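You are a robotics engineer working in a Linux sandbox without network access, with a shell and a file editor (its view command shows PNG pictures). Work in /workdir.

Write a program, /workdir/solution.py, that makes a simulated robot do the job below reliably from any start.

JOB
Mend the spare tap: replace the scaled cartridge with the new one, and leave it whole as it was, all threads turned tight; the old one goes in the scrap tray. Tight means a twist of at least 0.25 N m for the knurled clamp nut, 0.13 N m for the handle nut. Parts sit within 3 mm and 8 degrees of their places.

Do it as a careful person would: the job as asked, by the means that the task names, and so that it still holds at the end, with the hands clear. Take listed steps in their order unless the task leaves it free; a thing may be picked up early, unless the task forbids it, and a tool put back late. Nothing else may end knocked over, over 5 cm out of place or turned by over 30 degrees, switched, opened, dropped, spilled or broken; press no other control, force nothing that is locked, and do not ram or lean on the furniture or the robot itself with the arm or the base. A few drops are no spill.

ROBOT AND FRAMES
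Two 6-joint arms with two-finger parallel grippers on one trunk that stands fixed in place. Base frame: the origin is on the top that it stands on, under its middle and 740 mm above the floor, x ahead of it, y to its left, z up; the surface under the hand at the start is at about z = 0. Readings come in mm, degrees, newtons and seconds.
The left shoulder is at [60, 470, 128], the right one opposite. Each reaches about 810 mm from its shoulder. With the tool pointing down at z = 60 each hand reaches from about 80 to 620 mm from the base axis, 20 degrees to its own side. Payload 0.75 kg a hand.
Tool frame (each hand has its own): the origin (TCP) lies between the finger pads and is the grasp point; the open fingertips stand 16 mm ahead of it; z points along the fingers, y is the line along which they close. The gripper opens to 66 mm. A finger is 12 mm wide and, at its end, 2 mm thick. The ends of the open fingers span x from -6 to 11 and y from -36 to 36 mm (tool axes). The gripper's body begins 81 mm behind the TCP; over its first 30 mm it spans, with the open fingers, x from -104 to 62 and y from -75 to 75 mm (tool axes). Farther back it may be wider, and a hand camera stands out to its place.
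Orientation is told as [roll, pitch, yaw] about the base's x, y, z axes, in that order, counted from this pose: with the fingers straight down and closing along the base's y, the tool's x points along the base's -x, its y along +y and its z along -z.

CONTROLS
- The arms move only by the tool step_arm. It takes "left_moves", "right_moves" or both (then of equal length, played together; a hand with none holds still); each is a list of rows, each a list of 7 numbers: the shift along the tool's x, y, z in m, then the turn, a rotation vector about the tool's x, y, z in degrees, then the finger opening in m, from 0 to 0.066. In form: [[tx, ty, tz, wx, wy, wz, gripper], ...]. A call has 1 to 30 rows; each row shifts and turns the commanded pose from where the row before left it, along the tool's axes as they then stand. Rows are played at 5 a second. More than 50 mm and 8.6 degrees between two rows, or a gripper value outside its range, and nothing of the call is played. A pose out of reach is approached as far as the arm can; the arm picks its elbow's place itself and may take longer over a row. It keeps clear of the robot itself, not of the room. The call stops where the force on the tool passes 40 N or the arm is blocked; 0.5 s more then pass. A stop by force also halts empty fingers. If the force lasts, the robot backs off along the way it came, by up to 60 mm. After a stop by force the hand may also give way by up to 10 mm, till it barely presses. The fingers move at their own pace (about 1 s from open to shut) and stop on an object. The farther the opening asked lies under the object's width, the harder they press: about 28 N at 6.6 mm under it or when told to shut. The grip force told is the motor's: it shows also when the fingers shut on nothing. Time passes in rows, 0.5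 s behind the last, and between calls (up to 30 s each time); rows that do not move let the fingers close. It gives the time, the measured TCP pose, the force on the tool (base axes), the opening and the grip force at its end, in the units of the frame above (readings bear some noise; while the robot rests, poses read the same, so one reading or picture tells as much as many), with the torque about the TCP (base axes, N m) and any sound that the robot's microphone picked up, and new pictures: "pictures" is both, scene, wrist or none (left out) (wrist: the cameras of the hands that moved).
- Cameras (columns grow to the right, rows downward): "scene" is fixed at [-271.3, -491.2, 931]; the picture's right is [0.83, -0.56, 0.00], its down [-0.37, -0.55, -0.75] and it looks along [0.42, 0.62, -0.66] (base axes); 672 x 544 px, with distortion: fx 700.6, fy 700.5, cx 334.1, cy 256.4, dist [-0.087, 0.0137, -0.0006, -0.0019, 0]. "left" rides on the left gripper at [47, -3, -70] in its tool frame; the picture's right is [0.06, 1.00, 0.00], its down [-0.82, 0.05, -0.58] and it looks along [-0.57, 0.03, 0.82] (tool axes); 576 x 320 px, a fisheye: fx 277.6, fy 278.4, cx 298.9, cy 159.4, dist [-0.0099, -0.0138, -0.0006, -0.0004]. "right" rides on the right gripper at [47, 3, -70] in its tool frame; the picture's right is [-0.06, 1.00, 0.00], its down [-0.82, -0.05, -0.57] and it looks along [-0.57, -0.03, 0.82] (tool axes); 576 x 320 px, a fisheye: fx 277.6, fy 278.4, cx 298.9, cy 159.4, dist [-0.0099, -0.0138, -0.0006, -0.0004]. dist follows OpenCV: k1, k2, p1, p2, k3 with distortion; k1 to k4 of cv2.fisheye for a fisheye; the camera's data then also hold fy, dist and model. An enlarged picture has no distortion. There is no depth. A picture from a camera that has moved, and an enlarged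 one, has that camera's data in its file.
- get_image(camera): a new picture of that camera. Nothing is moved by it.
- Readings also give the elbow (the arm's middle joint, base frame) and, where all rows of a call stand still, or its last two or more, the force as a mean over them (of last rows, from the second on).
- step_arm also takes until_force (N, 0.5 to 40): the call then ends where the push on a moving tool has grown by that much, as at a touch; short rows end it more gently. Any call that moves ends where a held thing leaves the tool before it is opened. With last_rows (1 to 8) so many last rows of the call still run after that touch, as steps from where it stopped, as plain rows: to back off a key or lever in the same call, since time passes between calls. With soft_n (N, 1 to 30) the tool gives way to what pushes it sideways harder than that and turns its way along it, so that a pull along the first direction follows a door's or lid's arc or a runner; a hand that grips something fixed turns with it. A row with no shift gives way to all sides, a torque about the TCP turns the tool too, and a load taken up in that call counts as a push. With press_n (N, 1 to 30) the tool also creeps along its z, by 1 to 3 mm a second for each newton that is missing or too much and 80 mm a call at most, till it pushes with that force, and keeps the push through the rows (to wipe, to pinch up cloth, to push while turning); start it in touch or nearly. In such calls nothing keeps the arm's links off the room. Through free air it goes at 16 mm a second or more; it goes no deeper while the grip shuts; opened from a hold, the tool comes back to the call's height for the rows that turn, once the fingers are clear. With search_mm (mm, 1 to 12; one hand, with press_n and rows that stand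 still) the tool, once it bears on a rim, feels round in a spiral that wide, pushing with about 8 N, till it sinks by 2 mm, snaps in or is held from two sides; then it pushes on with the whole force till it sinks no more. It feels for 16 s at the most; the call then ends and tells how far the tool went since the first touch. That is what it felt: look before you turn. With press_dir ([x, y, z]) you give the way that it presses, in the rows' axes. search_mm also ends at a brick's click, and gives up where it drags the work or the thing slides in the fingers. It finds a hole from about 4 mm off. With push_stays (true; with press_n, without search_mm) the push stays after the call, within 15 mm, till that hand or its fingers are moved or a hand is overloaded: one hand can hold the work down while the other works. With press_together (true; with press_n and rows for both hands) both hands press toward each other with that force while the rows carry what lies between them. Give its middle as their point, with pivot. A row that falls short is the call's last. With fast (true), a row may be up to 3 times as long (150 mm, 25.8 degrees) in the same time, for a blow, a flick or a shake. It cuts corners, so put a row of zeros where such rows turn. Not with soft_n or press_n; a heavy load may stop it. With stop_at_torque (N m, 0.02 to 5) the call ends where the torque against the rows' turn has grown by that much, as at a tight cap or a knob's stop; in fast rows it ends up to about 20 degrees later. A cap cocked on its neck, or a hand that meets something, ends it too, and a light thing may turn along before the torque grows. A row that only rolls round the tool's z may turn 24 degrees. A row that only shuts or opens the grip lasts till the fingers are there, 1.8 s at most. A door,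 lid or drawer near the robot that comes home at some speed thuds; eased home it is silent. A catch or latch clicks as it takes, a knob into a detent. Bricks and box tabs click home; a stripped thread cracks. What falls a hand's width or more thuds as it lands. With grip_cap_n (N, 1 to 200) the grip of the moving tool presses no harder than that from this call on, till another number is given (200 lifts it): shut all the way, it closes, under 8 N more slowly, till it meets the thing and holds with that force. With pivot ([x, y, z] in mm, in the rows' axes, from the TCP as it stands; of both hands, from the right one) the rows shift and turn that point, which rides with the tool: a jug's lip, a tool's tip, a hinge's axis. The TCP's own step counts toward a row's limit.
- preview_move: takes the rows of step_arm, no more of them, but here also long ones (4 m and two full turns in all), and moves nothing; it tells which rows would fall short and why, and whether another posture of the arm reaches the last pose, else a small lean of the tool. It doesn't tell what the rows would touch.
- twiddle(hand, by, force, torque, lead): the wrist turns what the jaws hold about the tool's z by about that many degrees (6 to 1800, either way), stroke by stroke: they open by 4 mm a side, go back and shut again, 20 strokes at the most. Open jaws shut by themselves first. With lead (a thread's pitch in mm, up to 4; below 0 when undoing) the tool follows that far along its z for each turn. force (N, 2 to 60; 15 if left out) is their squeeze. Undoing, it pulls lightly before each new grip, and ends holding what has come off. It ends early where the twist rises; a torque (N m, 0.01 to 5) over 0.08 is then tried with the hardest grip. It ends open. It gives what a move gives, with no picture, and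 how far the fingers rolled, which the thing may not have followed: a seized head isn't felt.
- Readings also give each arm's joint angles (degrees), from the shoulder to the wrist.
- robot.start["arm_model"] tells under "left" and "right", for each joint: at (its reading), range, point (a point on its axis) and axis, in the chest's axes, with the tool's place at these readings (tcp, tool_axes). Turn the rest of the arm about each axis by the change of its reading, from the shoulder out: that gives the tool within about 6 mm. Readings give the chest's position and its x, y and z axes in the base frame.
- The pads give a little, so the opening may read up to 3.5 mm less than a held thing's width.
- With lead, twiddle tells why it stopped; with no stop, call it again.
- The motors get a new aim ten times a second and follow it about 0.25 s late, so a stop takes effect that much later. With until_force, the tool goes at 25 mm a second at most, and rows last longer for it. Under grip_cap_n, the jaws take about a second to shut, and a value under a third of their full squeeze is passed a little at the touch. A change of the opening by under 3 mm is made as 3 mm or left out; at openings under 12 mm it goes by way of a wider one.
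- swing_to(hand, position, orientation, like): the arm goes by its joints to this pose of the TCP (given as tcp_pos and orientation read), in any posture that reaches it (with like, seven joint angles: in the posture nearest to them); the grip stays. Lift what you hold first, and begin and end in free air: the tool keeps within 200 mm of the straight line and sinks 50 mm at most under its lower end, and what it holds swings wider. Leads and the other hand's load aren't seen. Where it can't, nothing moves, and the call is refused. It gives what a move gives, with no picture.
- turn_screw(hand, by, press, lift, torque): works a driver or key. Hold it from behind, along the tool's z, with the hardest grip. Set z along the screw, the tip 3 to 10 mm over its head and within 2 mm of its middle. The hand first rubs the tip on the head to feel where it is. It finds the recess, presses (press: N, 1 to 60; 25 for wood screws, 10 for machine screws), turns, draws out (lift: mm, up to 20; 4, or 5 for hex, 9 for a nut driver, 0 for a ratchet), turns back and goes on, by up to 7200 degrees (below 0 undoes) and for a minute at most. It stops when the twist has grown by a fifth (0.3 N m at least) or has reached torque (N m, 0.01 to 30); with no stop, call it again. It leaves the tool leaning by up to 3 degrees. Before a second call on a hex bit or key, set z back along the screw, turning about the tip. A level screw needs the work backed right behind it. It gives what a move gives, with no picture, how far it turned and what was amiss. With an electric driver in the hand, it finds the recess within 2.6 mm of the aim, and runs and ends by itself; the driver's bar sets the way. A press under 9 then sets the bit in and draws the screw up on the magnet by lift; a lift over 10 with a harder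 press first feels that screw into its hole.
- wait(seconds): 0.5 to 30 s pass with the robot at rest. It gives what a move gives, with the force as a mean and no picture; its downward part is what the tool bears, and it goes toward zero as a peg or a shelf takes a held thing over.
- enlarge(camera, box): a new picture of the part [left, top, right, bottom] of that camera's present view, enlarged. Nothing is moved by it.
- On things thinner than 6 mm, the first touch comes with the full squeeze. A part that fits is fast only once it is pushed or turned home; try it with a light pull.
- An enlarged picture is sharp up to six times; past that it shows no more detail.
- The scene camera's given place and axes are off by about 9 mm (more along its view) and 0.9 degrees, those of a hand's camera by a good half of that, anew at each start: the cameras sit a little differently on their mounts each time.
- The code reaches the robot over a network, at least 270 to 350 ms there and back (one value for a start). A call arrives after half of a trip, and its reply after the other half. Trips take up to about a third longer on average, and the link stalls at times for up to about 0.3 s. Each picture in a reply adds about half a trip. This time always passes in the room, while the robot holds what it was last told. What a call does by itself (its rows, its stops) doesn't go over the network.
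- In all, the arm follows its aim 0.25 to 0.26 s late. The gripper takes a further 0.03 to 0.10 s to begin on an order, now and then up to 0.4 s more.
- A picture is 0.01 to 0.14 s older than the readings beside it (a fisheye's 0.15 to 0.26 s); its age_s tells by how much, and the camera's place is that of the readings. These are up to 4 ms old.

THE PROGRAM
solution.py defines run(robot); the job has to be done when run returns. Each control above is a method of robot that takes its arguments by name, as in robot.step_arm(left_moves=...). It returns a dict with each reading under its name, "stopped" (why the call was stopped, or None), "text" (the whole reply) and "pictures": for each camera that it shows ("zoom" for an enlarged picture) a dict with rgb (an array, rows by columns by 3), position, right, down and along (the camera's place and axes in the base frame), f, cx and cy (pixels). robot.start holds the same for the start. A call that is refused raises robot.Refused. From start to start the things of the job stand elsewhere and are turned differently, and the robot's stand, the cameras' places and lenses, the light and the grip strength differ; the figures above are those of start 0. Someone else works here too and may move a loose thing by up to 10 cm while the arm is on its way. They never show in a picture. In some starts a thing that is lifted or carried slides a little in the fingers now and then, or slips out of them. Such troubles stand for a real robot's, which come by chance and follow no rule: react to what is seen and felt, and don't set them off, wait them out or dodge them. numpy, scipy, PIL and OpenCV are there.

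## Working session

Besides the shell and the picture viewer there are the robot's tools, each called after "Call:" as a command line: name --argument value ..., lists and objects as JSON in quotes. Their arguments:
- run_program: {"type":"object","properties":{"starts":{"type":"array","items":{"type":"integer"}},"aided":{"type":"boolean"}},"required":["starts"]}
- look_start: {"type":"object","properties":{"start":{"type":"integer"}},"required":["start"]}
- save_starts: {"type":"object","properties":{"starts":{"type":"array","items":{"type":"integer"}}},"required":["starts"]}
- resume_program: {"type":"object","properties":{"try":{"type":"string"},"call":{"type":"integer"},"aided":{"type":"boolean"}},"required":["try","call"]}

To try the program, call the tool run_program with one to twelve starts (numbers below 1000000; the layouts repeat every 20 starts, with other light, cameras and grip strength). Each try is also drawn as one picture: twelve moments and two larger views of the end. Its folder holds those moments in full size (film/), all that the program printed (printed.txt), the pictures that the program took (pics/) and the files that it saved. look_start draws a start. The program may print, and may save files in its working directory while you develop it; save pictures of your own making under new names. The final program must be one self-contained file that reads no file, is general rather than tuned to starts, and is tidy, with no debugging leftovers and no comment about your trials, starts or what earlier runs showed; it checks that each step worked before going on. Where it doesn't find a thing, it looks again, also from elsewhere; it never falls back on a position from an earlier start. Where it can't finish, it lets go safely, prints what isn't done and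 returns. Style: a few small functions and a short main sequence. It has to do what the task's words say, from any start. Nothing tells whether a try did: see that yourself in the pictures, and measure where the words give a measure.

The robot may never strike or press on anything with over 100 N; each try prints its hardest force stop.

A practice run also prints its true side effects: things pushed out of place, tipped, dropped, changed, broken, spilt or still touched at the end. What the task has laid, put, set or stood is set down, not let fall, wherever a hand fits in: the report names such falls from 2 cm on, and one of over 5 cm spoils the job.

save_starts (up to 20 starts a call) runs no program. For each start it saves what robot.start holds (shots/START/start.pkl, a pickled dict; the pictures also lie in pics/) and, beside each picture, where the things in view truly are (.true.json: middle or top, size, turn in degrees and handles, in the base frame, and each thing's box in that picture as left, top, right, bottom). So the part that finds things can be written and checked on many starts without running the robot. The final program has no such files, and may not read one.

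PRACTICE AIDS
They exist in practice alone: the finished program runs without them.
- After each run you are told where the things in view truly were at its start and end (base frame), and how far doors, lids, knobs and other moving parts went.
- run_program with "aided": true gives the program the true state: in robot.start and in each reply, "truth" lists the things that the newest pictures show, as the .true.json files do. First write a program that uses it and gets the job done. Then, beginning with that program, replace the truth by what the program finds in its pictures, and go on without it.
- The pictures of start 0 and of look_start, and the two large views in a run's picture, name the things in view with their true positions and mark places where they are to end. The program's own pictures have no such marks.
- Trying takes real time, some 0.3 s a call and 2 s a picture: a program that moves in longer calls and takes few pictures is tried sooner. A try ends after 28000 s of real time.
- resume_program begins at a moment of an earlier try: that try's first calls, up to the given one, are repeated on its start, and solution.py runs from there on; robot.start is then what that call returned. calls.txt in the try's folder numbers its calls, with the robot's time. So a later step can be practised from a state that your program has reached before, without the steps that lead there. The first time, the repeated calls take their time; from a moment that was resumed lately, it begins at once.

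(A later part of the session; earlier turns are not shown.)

```bash
cd /workdir && ls && ls dev && wc -l dev/*.py
```

```text
dev
pics
runs
shots
solution.py
start0
tmp
base.py
c1_geometry.py
c2_arm.py
c3_edges.py
c4_slab.py
c5_parts.py
c6_tap.py
c7_hand.py
c8_swap.py
dbg.py
e1.py
e2.py
e3.py
e4.py
e5.py
fits.py
geo.py
mk.sh
off.py
old
out.sh
sfm.py
show.py
   48 dev/base.py
  115 dev/c1_geometry.py
  215 dev/c2_arm.py
  153 dev/c3_edges.py
  123 dev/c4_slab.py
   40 dev/c5_parts.py
   81 dev/c6_tap.py
  181 dev/c7_hand.py
  119 dev/c8_swap.py
   77 dev/dbg.py
    7 dev/e1.py
    9 dev/e2.py
   12 dev/e3.py
   33 dev/e4.py
   16 dev/e5.py
   13 dev/fits.py
   55 dev/geo.py
   55 dev/off.py
   78 dev/sfm.py
    9 dev/show.py
 1439 total
```

```bash
cd /workdir && cat dev/c1_geometry.py dev/c2_arm.py
```

```text
import cv2
import numpy as np
from numpy.linalg import inv, norm
from scipy.optimize import least_squares
from scipy.spatial.transform import Rotation


class Trouble(Exception):
    """A step did not work."""


# ---------------------------------------------------------------- geometry (mm, degrees)

DOWN = np.diag([-1.0, 1.0, -1.0, 1.0])


def frame(x=0.0, y=0.0, z=0.0, rx=0.0, ry=0.0, rz=0.0):
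    """The 4 x 4 pose with this shift and this rotation vector."""
    pose = np.eye(4)
    pose[:3, :3] = cv2.Rodrigues(np.radians([rx, ry, rz]))[0]
    pose[:3, 3] = x, y, z
    return pose


def numbers(pose):
    """The shift and the rotation vector of a pose."""
    return np.r_[pose[:3, 3], Rotation.from_matrix(pose[:3, :3]).as_rotvec(degrees=True)]


def difference(pose, other):
    """The shift and the rotation vector that lead from the other pose to this one, in the base's axes."""
    return np.r_[pose[:3, 3] - other[:3, 3], numbers(pose @ inv(other))[3:]]


def from_axes(axes, origin):
    pose = np.eye(4)
    pose[:3, :3] = Rotation.from_matrix(np.array(axes, float).T).as_matrix()
    pose[:3, 3] = origin
    return pose


def apply(pose, points):
    return np.asarray(points, float) @ pose[:3, :3].T + pose[:3, 3]


def bearing(vector):
    return np.degrees(np.arctan2(vector[1], vector[0]))


def direction(angle):
    return np.array([np.cos(np.radians(angle)), np.sin(np.radians(angle))])


def heading(pose):
    return wrap(bearing(pose[:2, 1]) - 90)


def lean(pose):
    return np.degrees(np.arccos(min(1.0, abs(pose[2, 2]))))


def wrap(angle, period=360.0):
    return (angle + period / 2) % period - period / 2


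def hanging(x, y, z, yaw=0.0, pitch=0.0):
    """The tool pose with the fingers down, or pitched toward the bearing yaw, which the hand camera faces."""
    return frame(x, y, z, rz=yaw) @ DOWN @ frame(ry=-pitch)


class View:
    """A picture of the hand camera (a fisheye, or an enlargement without distortion) and the camera's pose."""

    def __init__(self, picture, pose=None, joints=None):
        self.rgb, self.lens, self.joints = picture.get("rgb"), picture, joints
        self.pose = from_axes([picture[k] for k in ("right", "down", "along")], picture["position"]) if pose is None else pose
        self.focal = np.array([picture["f"], picture.get("fy", picture["f"])])
        self.centre = np.array([picture["cx"], picture["cy"]])

    def project(self, points, pose=None):
        local = apply(inv(self.pose if pose is None else pose), points)
        flat, depth = local[..., :2], local[..., 2:]
        if "dist" in self.lens:
            off = norm(flat, axis=-1, keepdims=True) + 1e-9
            angle = np.arctan2(off, depth)
            flat = flat / off * angle * np.polyval([*self.lens["dist"][::-1], 1], np.minimum(angle, 1.5) ** 2)
        else:
            flat = flat / np.maximum(depth, 1e-3)
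        return flat * self.focal + self.centre

    def scale(self, place):
        """Pixels per mm at the origin of a pose."""
        return self.focal[0] / norm(place[:3, 3] - self.pose[:3, 3])

    def sights(self, pixels):
        """The directions of pixels in the camera's own axes."""
        flat = ((np.asarray(pixels, float) - self.centre) / self.focal).reshape(-1, 1, 2)
        if "dist" in self.lens:
            flat = cv2.fisheye.undistortPoints(flat, np.eye(3), np.array(self.lens["dist"], float))
        return np.c_[flat[:, 0], np.ones(len(flat))]

    def on_level(self, pixels, z):
        return meet_level(self.pose, self.sights(pixels), z)

    def plan(self, corner, size, z, step):
        """The picture as a plan of the level z; rows run along y."""
        x, y = np.meshgrid(corner[0] + step * np.arange(size[0]), corner[1] + step * np.arange(size[1]))
        pixels = self.project(np.dstack([x, y, np.full(x.shape, float(z))])).astype(np.float32)
        return cv2.remap(self.rgb, pixels[..., 0], pixels[..., 1], cv2.INTER_CUBIC)


def meet_level(camera, sights, z):
    rays = sights @ camera[:3, :3].T
    return camera[:3, 3] + rays * ((z - camera[2, 3]) / rays[:, 2:])



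# ---------------------------------------------------------------- the arm

JOINTS = [0, 1, 3, 4, 5, 6]
SAG = np.array([0, -0.7, -1.1, 0, 0.55, 0])              # aim minus angle, under the arm's own weight
FRICTION = np.array([0.12, 0.36, 0.3, 0.08, 0.1, 0.15])  # how far a joint trails its aim
OPEN = 66.0
TIPS = 16.0


class Arm:
    """The left arm, steered by its true pose: the readings, corrected by joint offsets that are found on the spot."""

    def __init__(self, robot):
        self.robot = robot
        model = robot.start["arm_model"]["left"]
        chest = from_axes(robot.start["chest axes"], robot.start["chest position"])
        self.home = np.array(model["at"])[JOINTS]
        self.limits = np.array(model["range"])[JOINTS]
        self.points = apply(chest, np.array(model["point"])[JOINTS])
        self.axes = np.array(model["axis"])[JOINTS] @ chest[:3, :3].T
        self.axes /= norm(self.axes, axis=1, keepdims=True)
        self.tool = chest @ from_axes(model["tool_axes"], model["tcp"])
        self.shoulder = self.points[0, :2]
        self.offsets = np.zeros(6)
        self.opening = OPEN
        self.note(robot.start)
        self.aim = self.joints + SAG
        self.anchor()
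        self.lens = {key: value for key, value in robot.start["pictures"]["left"].items() if key != "rgb"}
        self.mount = inv(self.pose) @ View(self.lens).pose

    def forward(self, joints):
        """The tool pose at these joint angles, and its change per degree of each."""
        chain, points, axes = np.eye(4), [], []
        for point, axis, angle in zip(self.points, self.axes, joints - self.home):
            points.append(apply(chain, point))
            axes.append(chain[:3, :3] @ axis)
            turn = frame(0, 0, 0, *axis * angle)
            turn[:3, 3] = point - turn[:3, :3] @ point
            chain = chain @ turn
        pose = chain @ self.tool
        return pose, np.c_[np.radians(np.cross(axes, pose[:3, 3] - points)), axes].T

    def inverse(self, goal, joints):
        for _ in range(40):
            pose, slopes = self.forward(joints)
            miss = difference(goal, pose)
            if norm(miss) < 0.005:
                return joints
            step = np.linalg.lstsq(slopes, miss, rcond=1e-4)[0]
            joints = joints + step / max(1.0, abs(step).max() / 25)
        raise Trouble("a pose is out of reach")

    def solve(self, goal):
        """The joint readings at which the tool truly has this pose."""
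        waist = -self.outward(goal)
        joints = self.inverse(goal, np.array([waist, 0, 100, 0, 80, waist + heading(goal)])) - self.offsets
        joints[5] = wrap(joints[5])
        if (joints < self.limits[:, 0] + 3).any() or (joints > self.limits[:, 1] - 3).any() or joints[2] < 22:
            raise Trouble("a pose is beyond a joint's range")
        return joints

    def reaches(self, goal):
        try:
            self.solve(goal)
        except Trouble:
            return False
        return True

    def outward(self, pose):
        """The bearing of a place from the shoulder."""
        return bearing(pose[:2, 3] - self.shoulder)

    def note(self, reply):
        read = frame(*reply["left_tcp_pos"])
        read[:3, :3] = Rotation.from_euler("xyz", reply["left_orientation"], degrees=True).as_matrix()
        self.joints = self.inverse(read @ DOWN, np.array(reply["left_joint angles"], float)[JOINTS])
        self.width = float(reply["left_grip_width"])
        self.force, self.moment = np.array(reply["left_contact_force"]), np.array(reply["left_moment"])
        self.reply = reply

    def pose_at(self, joints):
        return self.forward(joints + self.offsets)[0]

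    @property
    def pose(self):
        return self.pose_at(self.joints)

    @property
    def planned(self):
        return self.pose_at(self.plan)

    def anchor(self):
        """Plans the next way from where the arm has truly got to."""
        self.plan = self.joints
        self.aim = self.joints + SAG + np.clip(self.aim - self.joints - SAG, -FRICTION, FRICTION)

    def play(self, aims, rest=1, **options):
        """Runs through these joint aims, a row for each, and rests; tells whether nothing stopped it."""
        rows = []
        for aim in aims:
            step = numbers(inv(self.forward(self.aim)[0]) @ self.forward(aim)[0])
            rows.append([*(step[:3] / 1000).tolist(), *step[3:].tolist(), self.opening / 1000])
            self.aim = aim
        rows += [[0, 0, 0, 0, 0, 0, self.opening / 1000]] * rest
        for first in range(0, len(rows), 30):
            self.note(self.robot.step_arm(left_moves=rows[first:first + 30], **options))
            if self.reply["stopped"]:
                self.aim = self.joints + SAG
                self.anchor()
                return False
        return True

    def line(self, goal, pace):
        """Joint angles along the way to a pose, about pace mm apart; it bends round the shoulder, to keep the elbow in."""
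        start, turn = self.planned, self.solve(goal) - self.plan
        ends = np.array([[norm(pose[:2, 3] - self.shoulder), self.outward(pose), pose[2, 3]] for pose in (start, goal)])
        swing = abs(turn[5] - turn[0]) + abs(turn[3]) + abs(turn[1] + turn[2] + turn[4])
        count = int(max(norm(goal[:3, 3] - start[:3, 3]) / pace, swing / 6.5)) + 1
        way = []
        for share in np.arange(1, count + 1) / count:
            joints = self.plan + share * turn + self.offsets
            pose = self.forward(joints)[0]
            radius, angle, z = ends[0] + share * (ends[1] - ends[0])
            pose[:3, 3] = *self.shoulder + radius * direction(angle), z
            way.append(self.inverse(pose, joints) - self.offsets)
        return way

    def glide(self, goal, pace=30.0, rest=1):
        """Carries the plan on to a pose, with each joint's aim led by its friction."""
        lead, last, aims = self.aim - self.plan - SAG, self.plan, []
        for self.plan in self.line(goal, pace):
            moving = abs(self.plan - last) > 0.04
            lead = np.where(moving, FRICTION * np.sign(self.plan - last), lead)
            last = np.where(moving, self.plan, last)
            aims.append(self.plan + SAG + lead)
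        if not self.play(aims, rest):
            raise Trouble(f"the arm was stopped ({self.reply['stopped']})")

    def move(self, goal, pace=30.0, rest=1):
        """Goes to a pose through free air."""
        self.anchor()
        self.glide(goal, pace, rest)

    def travel(self, goal, height, pace=30.0):
        """Goes up to a height, across, and down to a pose."""
        if self.pose[2, 3] < height - 5:
            self.move(self.within_reach(frame(z=height - self.pose[2, 3]) @ self.pose), pace / 2)
        if goal[2, 3] < height - 5:
            self.move(self.within_reach(frame(z=height - goal[2, 3]) @ goal), pace)
        self.move(goal, pace, rest=2)

    def within_reach(self, pose):
        """The pose, drawn toward the shoulder as far as it takes."""
        for back in range(0, 200, 10):
            nearer = frame(*-back * direction(self.outward(pose))) @ pose
            if self.reaches(nearer):
                return nearer
        raise Trouble("a pose is out of reach")

    def settle(self, goal, point, within=0.35, pace=12.0):
        """Goes to a pose, then shakes the sticking wrist loose till a point of the tool stands right over its goal."""
        self.move(goal, pace)
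        for attempt in range(30):
            miss = difference(self.pose @ point, goal @ point)
            if abs(miss[2]) > 1.0 + attempt / 30 or norm(miss[:2]) > 2.5 or norm(miss[3:5]) > 0.7 or abs(miss[5]) > 0.8:
                self.move(goal, pace)
            elif norm(miss[:2]) > within * (1 + attempt / 20):
                self.kick(-miss[:2], point, 0.6)
            else:
                break
        self.anchor()
        return norm(miss[:2]), attempt

    def kick(self, shift, point, share=1.0):
        """Shifts a point of the tool sideways by the two wrist joints, with a jerk that breaks their friction."""
        here = self.pose @ point
        slopes = np.array([difference(self.pose_at(self.joints + step) @ point, here)[:2] for step in np.eye(6)[3:5]]).T
        step = np.r_[0, 0, 0, np.linalg.solve(slopes, shift), 0]
        step[abs(step) < 0.06] = 0
        self.plan = self.plan + share * step
        self.play([self.aim + share * step + 0.4 * np.sign(step), self.aim + share * step], rest=0)

    def roll(self, angle, rise=0.0, pace=20.0, **options):
        """Turns the last joint alone, anticlockwise from above, while the tool follows a thread."""
        count = int(abs(angle) / pace) + 1
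        row = [0, 0, -rise / count / 1000, 0, 0, -angle / count, self.opening / 1000]
        self.note(self.robot.step_arm(left_moves=[row] * count + [[0] * 6 + row[6:]], **options))
        change = np.linalg.solve(self.forward(self.joints)[1], [0, 0, rise, 0, 0, 0]) + [0, 0, 0, 0, 0, angle]
        self.plan, self.aim = self.plan + change, self.aim + change
        if self.reply["stopped"]:
            self.aim = self.joints + SAG
            self.anchor()
        return not self.reply["stopped"]

    def grip(self, opening):
        self.opening = float(np.clip(opening, 0, OPEN))
        self.play([], rest=2)

    def look(self):
        picture = self.robot.get_image(camera="left")["pictures"]["left"]
        return View(picture, self.pose @ self.mount, self.joints)

    def zoom(self, box):
        picture = self.robot.enlarge(camera="left", box=[int(round(edge)) for edge in box])["pictures"]["zoom"]
        return View(picture, self.pose @ self.mount, self.joints)

    def zoom_on(self, points, margin=14):
        """An enlarged picture of these points."""
        pixels = View(self.lens, self.pose @ self.mount).project(points.reshape(-1, 3))
        half = np.clip(np.ptp(pixels, axis=0).max() / 2 + margin, 48, 159)
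        middle = np.clip((pixels.min(axis=0) + pixels.max(axis=0)) / 2, half, [576 - half, 320 - half])
        return self.zoom([*middle - half, *middle + half])
```

```bash
cd /workdir && cat dev/c3_edges.py dev/c4_slab.py dev/c5_parts.py dev/c6_tap.py
```

```text
# ---------------------------------------------------------------- fitting outlines to pictures

def polyline(corners, spacing=0.7):
    """Short pieces (first point, second point) along a chain of corners."""
    pieces = []
    for a, b in zip(np.array(corners, float)[:-1], np.array(corners, float)[1:]):
        count = int(norm(b - a) / spacing) + 1
        points = a + (b - a) * (np.arange(count)[:, None] + 0.5) / count
        pieces.append(np.stack([points, points + (b - a) / norm(b - a) * 0.05], axis=1))
    return np.concatenate(pieces)


def circle(radius, z):
    angles = np.linspace(0, 2 * np.pi, int(5 * radius) + 10, endpoint=False)[:, None] + [0, 0.002]
    return np.dstack([radius * np.cos(angles), radius * np.sin(angles), np.full(angles.shape, float(z))])


def sample(image, pixels):
    pixels = pixels.astype(np.float32)
    return cv2.remap(image, pixels[..., 0], pixels[..., 1], cv2.INTER_LINEAR, borderMode=cv2.BORDER_REPLICATE)


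def across(view, pieces):
    """Where pieces of an outline lie in a picture, their normals there, and which of them are in it."""
    ends = view.project(pieces)
    pixels, along = ends[..., 0, :], ends[..., 1, :] - ends[..., 0, :]
    normals = along[..., ::-1] * [1, -1] / (norm(along, axis=-1, keepdims=True) + 1e-9)
    return pixels, normals, ((pixels > 3) & (pixels < np.array(view.rgb.shape[1::-1]) - 4)).all(axis=-1)


def tones(view):
    if not hasattr(view, "tones"):
        view.tones = cv2.GaussianBlur(np.log(view.rgb.astype(np.float32) + 12), (0, 0), 1.0)
    return view.tones


def nearest_edges(view, pieces, reach):
    """For each piece, the strongest edge within reach pixels: its place, its normal and a weight from 0 to 1."""
    pixels, normals, inside = across(view, pieces)
    steps = np.arange(-reach - 1, reach + 1.1, 0.5)
    line = pixels[:, None] + steps[:, None] * normals[:, None]
    side = normals[:, None, ::-1] * [1, -1]
    profile = sum(sample(tones(view), line + shift * side) for shift in (-1.5, 0, 1.5)) / 3
    slope = norm(profile[:, 2:] - profile[:, :-2], axis=2)
    left, mid, right = slope[:, :-2], slope[:, 1:-1], slope[:, 2:]
    peak = (mid >= left) & (mid > right)
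    best = (np.minimum(mid, 0.15) * peak * np.exp(-0.5 * (steps[2:-2] / (0.7 * reach)) ** 2)).argmax(axis=1)
    left, mid, right, peak = (a[np.arange(len(best)), best] for a in (left, mid, right, peak))
    shift = steps[2:-2][best] + np.clip(0.25 * (right - left) / (2 * mid - left - right + 1e-9), -0.5, 0.5)
    return pixels + shift[:, None] * normals, normals, inside * peak * np.clip((mid - 0.012) / 0.05, 0, 1)


def fit_edges(views, outlines, about, guess, spread):
    """Moves each view's outline, given in the frame about, onto edges; gives the six numbers and the share on edges."""
    guess = found = np.array(guess, float)
    prior = np.diag(np.array(spread, float) ** -2)

    def misses(values):
        return np.concatenate([((view.project(apply(about @ frame(*values), outline[:, 0])) - pixels) * normals).sum(axis=1)
                               for view, outline, (pixels, normals, _) in zip(views, outlines, edges)])
    for reach in np.geomspace(np.clip(1.6 * views[0].scale(about), 3, 12), 2.5, 4).round():
        edges = [nearest_edges(view, apply(about @ frame(*found), outline), reach) for view, outline in zip(views, outlines)]
        weights = np.concatenate([edge[2] for edge in edges])
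        for _ in range(4):
            miss = misses(found)
            slopes = np.array([(misses(found + step) - miss) / 0.02 for step in 0.02 * np.eye(6)]).T
            trust = weights / (1 + (miss / (0.3 * reach)) ** 2) ** 2 / 8
            found = found - np.linalg.solve(slopes.T @ (trust[:, None] * slopes) + prior,
                                            slopes.T @ (trust * miss) + prior @ (found - guess))
    return found, np.mean(weights * (abs(misses(found)) < 1.2))


def best_guesses(views, outlines, about, spans, count):
    """Tries a grid of six numbers within spans; gives the few, well apart, whose outlines run best along edges."""
    step = max(1.0, 2.2 / views[0].scale(about))
    steps = step * np.r_[1, 1, 1, [np.degrees(1 / norm(outlines[0], axis=2).max())] * 3]
    ranges = [np.arange(-(span // size), span // size + 1) * size for span, size in zip(spans, steps)]
    grid = np.stack(np.meshgrid(*ranges), axis=-1).reshape(-1, 6)
    scores = np.zeros(len(grid))
    for view, outline in zip(views, outlines):
        gx, gy = cv2.Sobel(tones(view), -1, 1, 0) / 8, cv2.Sobel(tones(view), -1, 0, 1) / 8
        xx, yy, xy = (gx * gx).sum(axis=2), (gy * gy).sum(axis=2), (gx * gy).sum(axis=2)
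        field = np.dstack([xx - yy, 2 * xy]) / (xx + yy + 0.015 ** 2)[..., None]
        field = cv2.GaussianBlur(field, (0, 0), 0.3 * step * view.scale(about))
        outline = outline[::len(outline) // 120 + 1]
        for chunk in np.array_split(np.arange(len(grid)), len(grid) // 2000 + 1):
            turns = Rotation.from_rotvec(grid[chunk, 3:], degrees=True).as_matrix()
            pieces = np.einsum("gij,pej->gpei", turns, outline) + grid[chunk, None, None, :3]
            pixels, normals, inside = across(view, apply(about, pieces))
            along = sample(field, pixels) * np.dstack([normals[..., 0] ** 2 - normals[..., 1] ** 2, 2 * normals.prod(axis=2)])
            scores[chunk] += (along.sum(axis=2) * inside).mean(axis=1)
    best = []
    while len(best) < count and scores.max() > -np.inf:
        best.append(grid[scores.argmax()])
        scores[(abs(grid - best[-1]) < 2.5 * steps).all(axis=1)] = -np.inf
    return best


def fit_outline(views, outline, guess, about, spans, spread, count=4):
    """The pose near guess at which outline(eye) fits the views best, and its share on edges.

    The search reaches as far as spans along and round the axes of the frame about; spread tells how free each is.
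    """
    outlines = [apply(inv(about) @ guess, outline(apply(inv(guess), view.pose[:3, 3]))) for view in views]
    starts = [np.zeros(6)] + (best_guesses(views, outlines, about, spans, count) if any(spans) else [])
    fits = [fit_edges(views, outlines, about, start, spread) for start in starts]
    found, share = max(fits, key=lambda fit: fit[1] + 0.03 * (fit is fits[0]))
    return about @ frame(*found) @ inv(about) @ guess, share


class Shape:
    """A turned shape: barrels (radius, foot, top), further rims (radius, z), and the lines of a key that points to +y."""

    def __init__(self, barrels, rims, key=()):
        self.barrels, self.rims, self.key = barrels, rims, key
        self.radius, self.height = barrels[0][0], max(z for _, z in rims)

    def seen(self, pieces, eye):
        points = pieces[:, 0]
        hidden = np.zeros(len(points), bool)
        for radius, foot, top in self.barrels:
            for z in np.linspace(foot, top, 12):
                sight = points[:, :2] + (eye[:2] - points[:, :2]) * (z - points[:, 2:]) / (eye[2] - points[:, 2:])
                hidden |= (z > points[:, 2] + 0.2) & (norm(sight, axis=1) < radius - 0.15)
        return pieces[~hidden]

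    def round(self, eye):
        """The round part of the outline, as seen from the point eye."""
        pieces = [circle(*rim) for rim in self.rims]
        for radius, foot, top in self.barrels:
            pieces += [circle(radius, foot), circle(radius, top)]
            if norm(eye[:2]) > 1.5 * radius:
                for side in (-1, 1):
                    x, y = radius * direction(bearing(eye) + side * np.degrees(np.arccos(radius / norm(eye[:2]))))
                    pieces.append(polyline([(x, y, foot), (x, y, top)], 1.3))
        return self.seen(np.concatenate(pieces), eye)

    def keyed(self, _):
        return np.concatenate([polyline(chain) for chain in self.key])

    def whole(self, eye):
        return np.concatenate([self.round(eye), self.seen(self.keyed(eye), eye)]) if self.key else self.round(eye)

    def fit(self, views, guess, about, spans, spread):
        """Fits the body first, then turns the key into place; gives the pose and the share on edges."""
        body = self.round if spans[5] > 20 else self.whole
        pose, share = fit_outline(views, body, guess, about, [*spans[:5], 0], [*spread[:5], 0.01])
        if self.key and spans[5]:
            axis = pose @ frame(z=self.barrels[0][2])
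            pose, _ = fit_outline(views, self.keyed, pose, axis, [0] * 5 + [spans[5]], [0.01] * 5 + [10])
            pose, share = fit_outline(views, self.whole, pose, pose @ inv(guess) @ about, [0] * 6, spread)
        return pose, share

# ---------------------------------------------------------------- the granite slab as a calibration target

SLAB_TOP = 33.0
PLAN_STEP, PLAN_SIZE, PATCH = 0.5, 600, 14


class Slab:
    """The speckles of the tap's slab: they calibrate the arm and tell where the hand camera is."""

    def __init__(self, middle):
        self.corner = np.array(middle[:2]) - PLAN_STEP * PLAN_SIZE / 2
        self.height = SLAB_TOP
        self.patches = {}

    def grain(self, view):
        """A plan of the slab's level with even contrast, and where it shows speckles."""
        plan = view.plan(self.corner, (PLAN_SIZE, PLAN_SIZE), self.height, PLAN_STEP)
        grey = np.log(cv2.cvtColor(plan, cv2.COLOR_RGB2GRAY).astype(np.float32) + 15)
        detail = cv2.GaussianBlur(grey, (0, 0), 1) - cv2.GaussianBlur(grey, (0, 0), 5)
        busy = cv2.blur((abs(detail) > 0.035).astype(np.float32), (2 * PATCH + 1,) * 2)
        whole = cv2.erode(plan.max(axis=2), np.ones((2 * PATCH + 9,) * 2)) > 0
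        return detail / np.sqrt(cv2.GaussianBlur(detail ** 2, (0, 0), 8) + 1e-3), (busy > 0.55) & whole

    def middle(self, view):
        """The middle of the largest speckled patch in a view, or None."""
        count, _, stats, centres = cv2.connectedComponentsWithStats(self.grain(view)[1].astype(np.uint8))
        if count > 1 and stats[1:, 4].max() * PLAN_STEP ** 2 > 3000:
            return self.points(centres[1 + stats[1:, 4].argmax()])[0, :2]

    def cut(self, view, spacing):
        grain, speckled = self.grain(view)
        spots = range(60, PLAN_SIZE - 60, spacing)
        return {(x, y): grain[y - PATCH:y + PATCH + 1, x - PATCH:x + PATCH + 1] for x in spots for y in spots if speckled[y, x]}

    def points(self, cells):
        cells = np.array(cells, float).reshape(-1, 2)
        return np.c_[self.corner + PLAN_STEP * cells, np.full(len(cells), self.height)]

    @staticmethod
    def match(patches, grain, reach):
        """The cells of the patches that are found in a plan, where they are found, and how well."""
        cells, places, scores = [], [], []
        for (x, y), patch in patches.items():
            half = PATCH + reach
            score = cv2.matchTemplate(grain[y - half:y + half + 1, x - half:x + half + 1], patch, cv2.TM_CCOEFF_NORMED)
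            row, column = np.unravel_index(score.argmax(), score.shape)
            if score[row, column] > 0.72 and 0 < min(row, column) and max(row, column) < 2 * reach:
                peaks = score[row, column - 1:column + 2], score[row - 1:row + 2, column]
                fine = [(c - a) / (4 * b - 2 * a - 2 * c + 1e-9) for a, b, c in peaks]
                cells.append((x, y))
                places.append((x + column - reach + fine[0], y + row - reach + fine[1]))
                scores.append(score[row, column])
        return cells, places, scores

    def pairs(self, views, reach, spacing):
        grains = [self.grain(view)[0] for view in views]
        for i, view in enumerate(views):
            patches = self.cut(view, spacing)
            for k in range(i + 1, len(views)):
                cells, places, _ = self.match(patches, grains[k], reach)
                if len(cells) >= 8:
                    yield (i, view.sights(view.project(self.points(cells))),
                           k, views[k].sights(views[k].project(self.points(places))))

    def calibrate(self, arm, views):
        """Finds the joint offsets and the camera mount with which all views show the speckles in the same places."""
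        mount, spread = arm.mount, np.r_[0.3, 0.3, 6, 6, 6, 3, 3, 0.7, 0.7, 5, np.tile([0.25] * 3 + [0.06] * 3, len(views))]
        found = np.zeros(len(spread))

        def cameras(values):
            arm.offsets = np.r_[0, values[:5]]
            arm.mount = frame(*values[5:7], 0, *values[7:9]) @ mount
            self.height = SLAB_TOP + values[9]
            return [arm.pose_at(view.joints) @ arm.mount @ frame(*play) for view, play in zip(views, values[10:].reshape(-1, 6))]

        def misses(values):
            poses = cameras(values)
            return np.concatenate([(meet_level(poses[i], a, self.height) - meet_level(poses[k], b, self.height))[:, :2]
                                   for i, a, k, b in pairs])
        for reach, spacing, scales in ((44, 28, (10, 3, 1, 0.5)), (8, 14, (0.5, 0.2, 0.1))):
            pairs = list(self.pairs(views, reach, spacing))
            if len(pairs) < len(views):
                raise Trouble("too few views show the tap's slab")
            for scale in scales:
                miss = misses(found)
                trust = np.repeat(1 / (1 + (norm(miss, axis=1) / scale) ** 2) ** 2, 2) / max(scale, 0.2) ** 2
                slopes = np.array([(misses(found + step) - miss).ravel() / 0.01 for step in 0.01 * np.eye(len(found))]).T
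                found = found - np.linalg.solve(slopes.T @ (trust[:, None] * slopes) + np.diag(spread ** -2.0),
                                                slopes.T @ (trust * miss.ravel()) + found / spread ** 2)
            for view, pose in zip(views, cameras(found)):
                view.pose = pose
        self.found, self.miss = found, misses(found)
        if np.median(norm(self.miss, axis=1)) > 0.25:
            raise Trouble("the arm could not be calibrated")
        self.keep(views)

    def keep(self, views):
        """Keeps, for each cell, the patch that the other views confirm best."""
        grains, best = [self.grain(view)[0] for view in views], {}
        for i, view in enumerate(views):
            patches, support = self.cut(view, 12), {}
            for grain in grains[:i] + grains[i + 1:]:
                for cell, _, score in zip(*self.match(patches, grain, 2)):
                    support[cell] = support.get(cell, 0) + (score - 0.7) ** 2
            for cell, score in support.items():
                if score > best.get(cell, 0.03):
                    best[cell], self.patches[cell] = score, patches[cell]

    def locate(self, picture, guess):
        """The pose of a picture's camera as the speckles tell it, or None."""
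        view = View(picture, guess)
        for reach in (24, 4):
            cells, places, _ = self.match(self.patches, self.grain(view)[0], reach)
            if len(cells) < 25:
                return None
            points, pixels, guess = self.points(cells), view.project(self.points(places)), view.pose
            fit = least_squares(lambda step: (view.project(points, guess @ frame(*step)) - pixels).ravel(),
                                np.zeros(6), loss="soft_l1", f_scale=0.1)
            view.pose = guess @ frame(*fit.x)
        self.count = len(cells)
        return view.pose if np.median(abs(fit.fun)) < 0.3 else None



# ---------------------------------------------------------------- the parts of the tap

class Part(Shape):
    """A part, with its origin under its foot.

    seat and mouth: how high the foot is on the tap when home, and when it first meets its guide.
    tips and yaw: how far above the foot, and from which side, the fingertips take it.
    spot: where it waits, in the tap's frame. thread: its pitch, its length and the twist that makes it tight.
    """

    def __init__(self, name, shape, seat, mouth, tips, spot, yaw=90, thread=None):
        super().__init__(*shape)
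        self.name, self.seat, self.mouth, self.tips, self.spot, self.thread = name, seat, mouth, tips, spot, thread
        self.width = 2 * max(radius for radius, foot, top in self.barrels if foot < tips < top)
        self.grasp = hanging(0, 0, tips + TIPS, yaw)
        self.pose = self.held = None


def bar(half_width, near, far, z):
    return [(-half_width, near, z), (-half_width, far, z), (half_width, far, z), (half_width, near, z)]


def square(half_width, near, far, z):
    return bar(half_width, near, far, z) + [(-half_width, near, z)]


LUG = [bar(3.4, 15, 19, 31.1)] + [[(x, 19, 21), (x, 19, 31.1)] for x in (-3.4, 3.4)]
STEM = [square(4.2, -4.2, 4.2, 68.7)] + [[(x, y, 49.4), (x, y, 68.7)] for x in (-4.2, 4.2) for y in (-4.2, 4.2)]
CARTRIDGE = [(14.8, 1.2, 31.1), (10.4, 31.1, 47.4), (2.5, 68.7, 80.8)], [(9, 49.4), (1.4, 82)], LUG + STEM
HANDLE_NUT = Part("handle nut", ([(10.8, 0, 15.9)], [(8.6, 18)]), 165.3, 174, 6.5, (-5, 325), thread=(1.0, 3.2, 0.19))
HANDLE = Part("handle", ([(17, 0, 21)], [(16, 22), (2.7, 22)], [bar(7.7, 19, 82, 19)]), 143.3, 160.7, 7, (60, 255))
DOME = Part("dome cover", ([(27.25, 0, 47.7)], [(23.75, 51.2), (11.8, 51.2)]), 92, 128, 26, (115, 328))
RING = Part("stop ring", ([(16.9, 0, 10.3)], [(11.1, 10.3)]), 127.4, 141, 3.5, (-5, 255))
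CLAMP_NUT = Part("clamp nut", ([(23.7, 0, 20.3)], [(22.7, 21.3), (11, 21.3)]), 106.2, 124, 9, (52, 325), thread=(1.5, 4.9, 0.35))
OLD = Part("old cartridge", CARTRIDGE, 92, 117, 35, None, yaw=-90)
NEW = Part("new cartridge", CARTRIDGE, 92, 117, 35, (50, 205), yaw=-90)
WHOLE_TAP = Shape([(27.25, 92, 139.7), (17, 143.3, 164.3), (10.8, 165.3, 181.2)], [(23.75, 143.2), (16, 165.3), (8.6, 183.3)],
                  [bar(7.7, 19, 82, 162.3), square(70, -80, 120, SLAB_TOP)])


# ---------------------------------------------------------------- finding the tap

FINGER = ([(12.42, 11.46, -5), (8.29, 1.94, 16)], [(8.29, -0.11, 16), (-1.65, -0.11, 16), (-12.56, 2.96, -15)])


def look_down(arm, place, height):
    """Takes the hand camera to where it has a free view of a place on the table."""
    yaw = arm.outward(frame(*place))
    arm.travel(arm.within_reach(hanging(*place - direction(yaw) * (0.33 * height - 22), height, yaw)), height)
    return arm.look()


def fit_mount(arm):
    """Corrects the camera's mount by the outline of the open fingers; tells whether that worked."""
    view = arm.zoom([175, 55, 435, 315])
    view.pose = arm.mount
    finger = np.concatenate([polyline(chain) for chain in FINGER]) + [0, arm.width / 2, 0]
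    fingers, share = fit_outline([view], lambda _: np.concatenate([finger, finger * [1, -1, 1]]), np.eye(4), np.eye(4),
                                 [10, 10, 10, 0, 0, 0], [4, 4, 4, 0.3, 0.3, 0.6])
    if share > 0.6:
        arm.mount = inv(fingers) @ arm.mount
    return share > 0.6


def find_slab(arm):
    for place in ((280, 220), (280, 400), (280, 40), (430, 220), (130, 150)):
        middle = Slab(place).middle(look_down(arm, np.array(place, float), 270))
        if middle is not None:
            return Slab(middle).middle(look_down(arm, middle, 270))


def circle_round(arm, middle):
    """Views of a place from many sides, heights and leans."""
    for yaw, height, pitch in ((0, 290, 0), (50, 245, -12), (100, 285, 8), (75, 240, 0), (20, 240, 10),
                               (-20, 250, -15), (-60, 290, -5), (-100, 245, 0), (-130, 270, -12)):
        back = 40 + np.tan(np.radians(pitch)) * (height - 60)
        arm.move(arm.within_reach(hanging(*middle - direction(yaw) * back, height, yaw, pitch)), rest=2)
        yield arm.look()


class Tap:
    """The tap's pose: the origin on the table under its axis, y along the spout. Its slab keeps it up to date."""

    def __init__(self, arm):
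        self.arm, self.drift = arm, np.eye(4)
        middle = find_slab(arm)
        if middle is None:
            raise Trouble("the tap was not found")
        if not fit_mount(arm):
            raise Trouble("the fingers were not seen")
        self.slab, views = Slab(middle), list(circle_round(arm, middle))
        self.slab.calibrate(arm, views)
        guess = frame(*middle)
        self.on_slab, _ = WHOLE_TAP.fit(views, guess, guess @ frame(z=140), [70, 70, 0, 0, 0, 180], [5, 5, 1, 0.1, 0.1, 5])
        views = [self.close_up(yaw) for yaw in (-90, 0, 90)]
        self.on_slab, share = WHOLE_TAP.fit(views, self.on_slab, self.on_slab @ frame(z=140), [2, 2, 0, 0, 0, 0],
                                            [3, 3, 1, 0.02, 0.02, 0.05])
        if share < 0.35:
            raise Trouble("the tap was not recognised")

    @property
    def pose(self):
        return self.drift @ self.on_slab

    def close_up(self, yaw):
        self.arm.move(self.pose @ hanging(0, 0, 225, yaw), rest=2)
        self.sight()
        view = self.arm.zoom_on(apply(self.pose, np.concatenate([circle(28, 110), circle(30, 183)])))
        view.pose = inv(self.drift) @ view.pose
        return view

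    def sight(self):
        """Takes the tap's pose anew from where the hand is."""
        view = self.arm.look()
        camera = self.slab.locate(view.lens, inv(self.drift) @ view.pose)
        if camera is None:
            raise Trouble("the tap's slab is not where it was")
        self.drift = view.pose @ inv(camera)
        return self.pose
```

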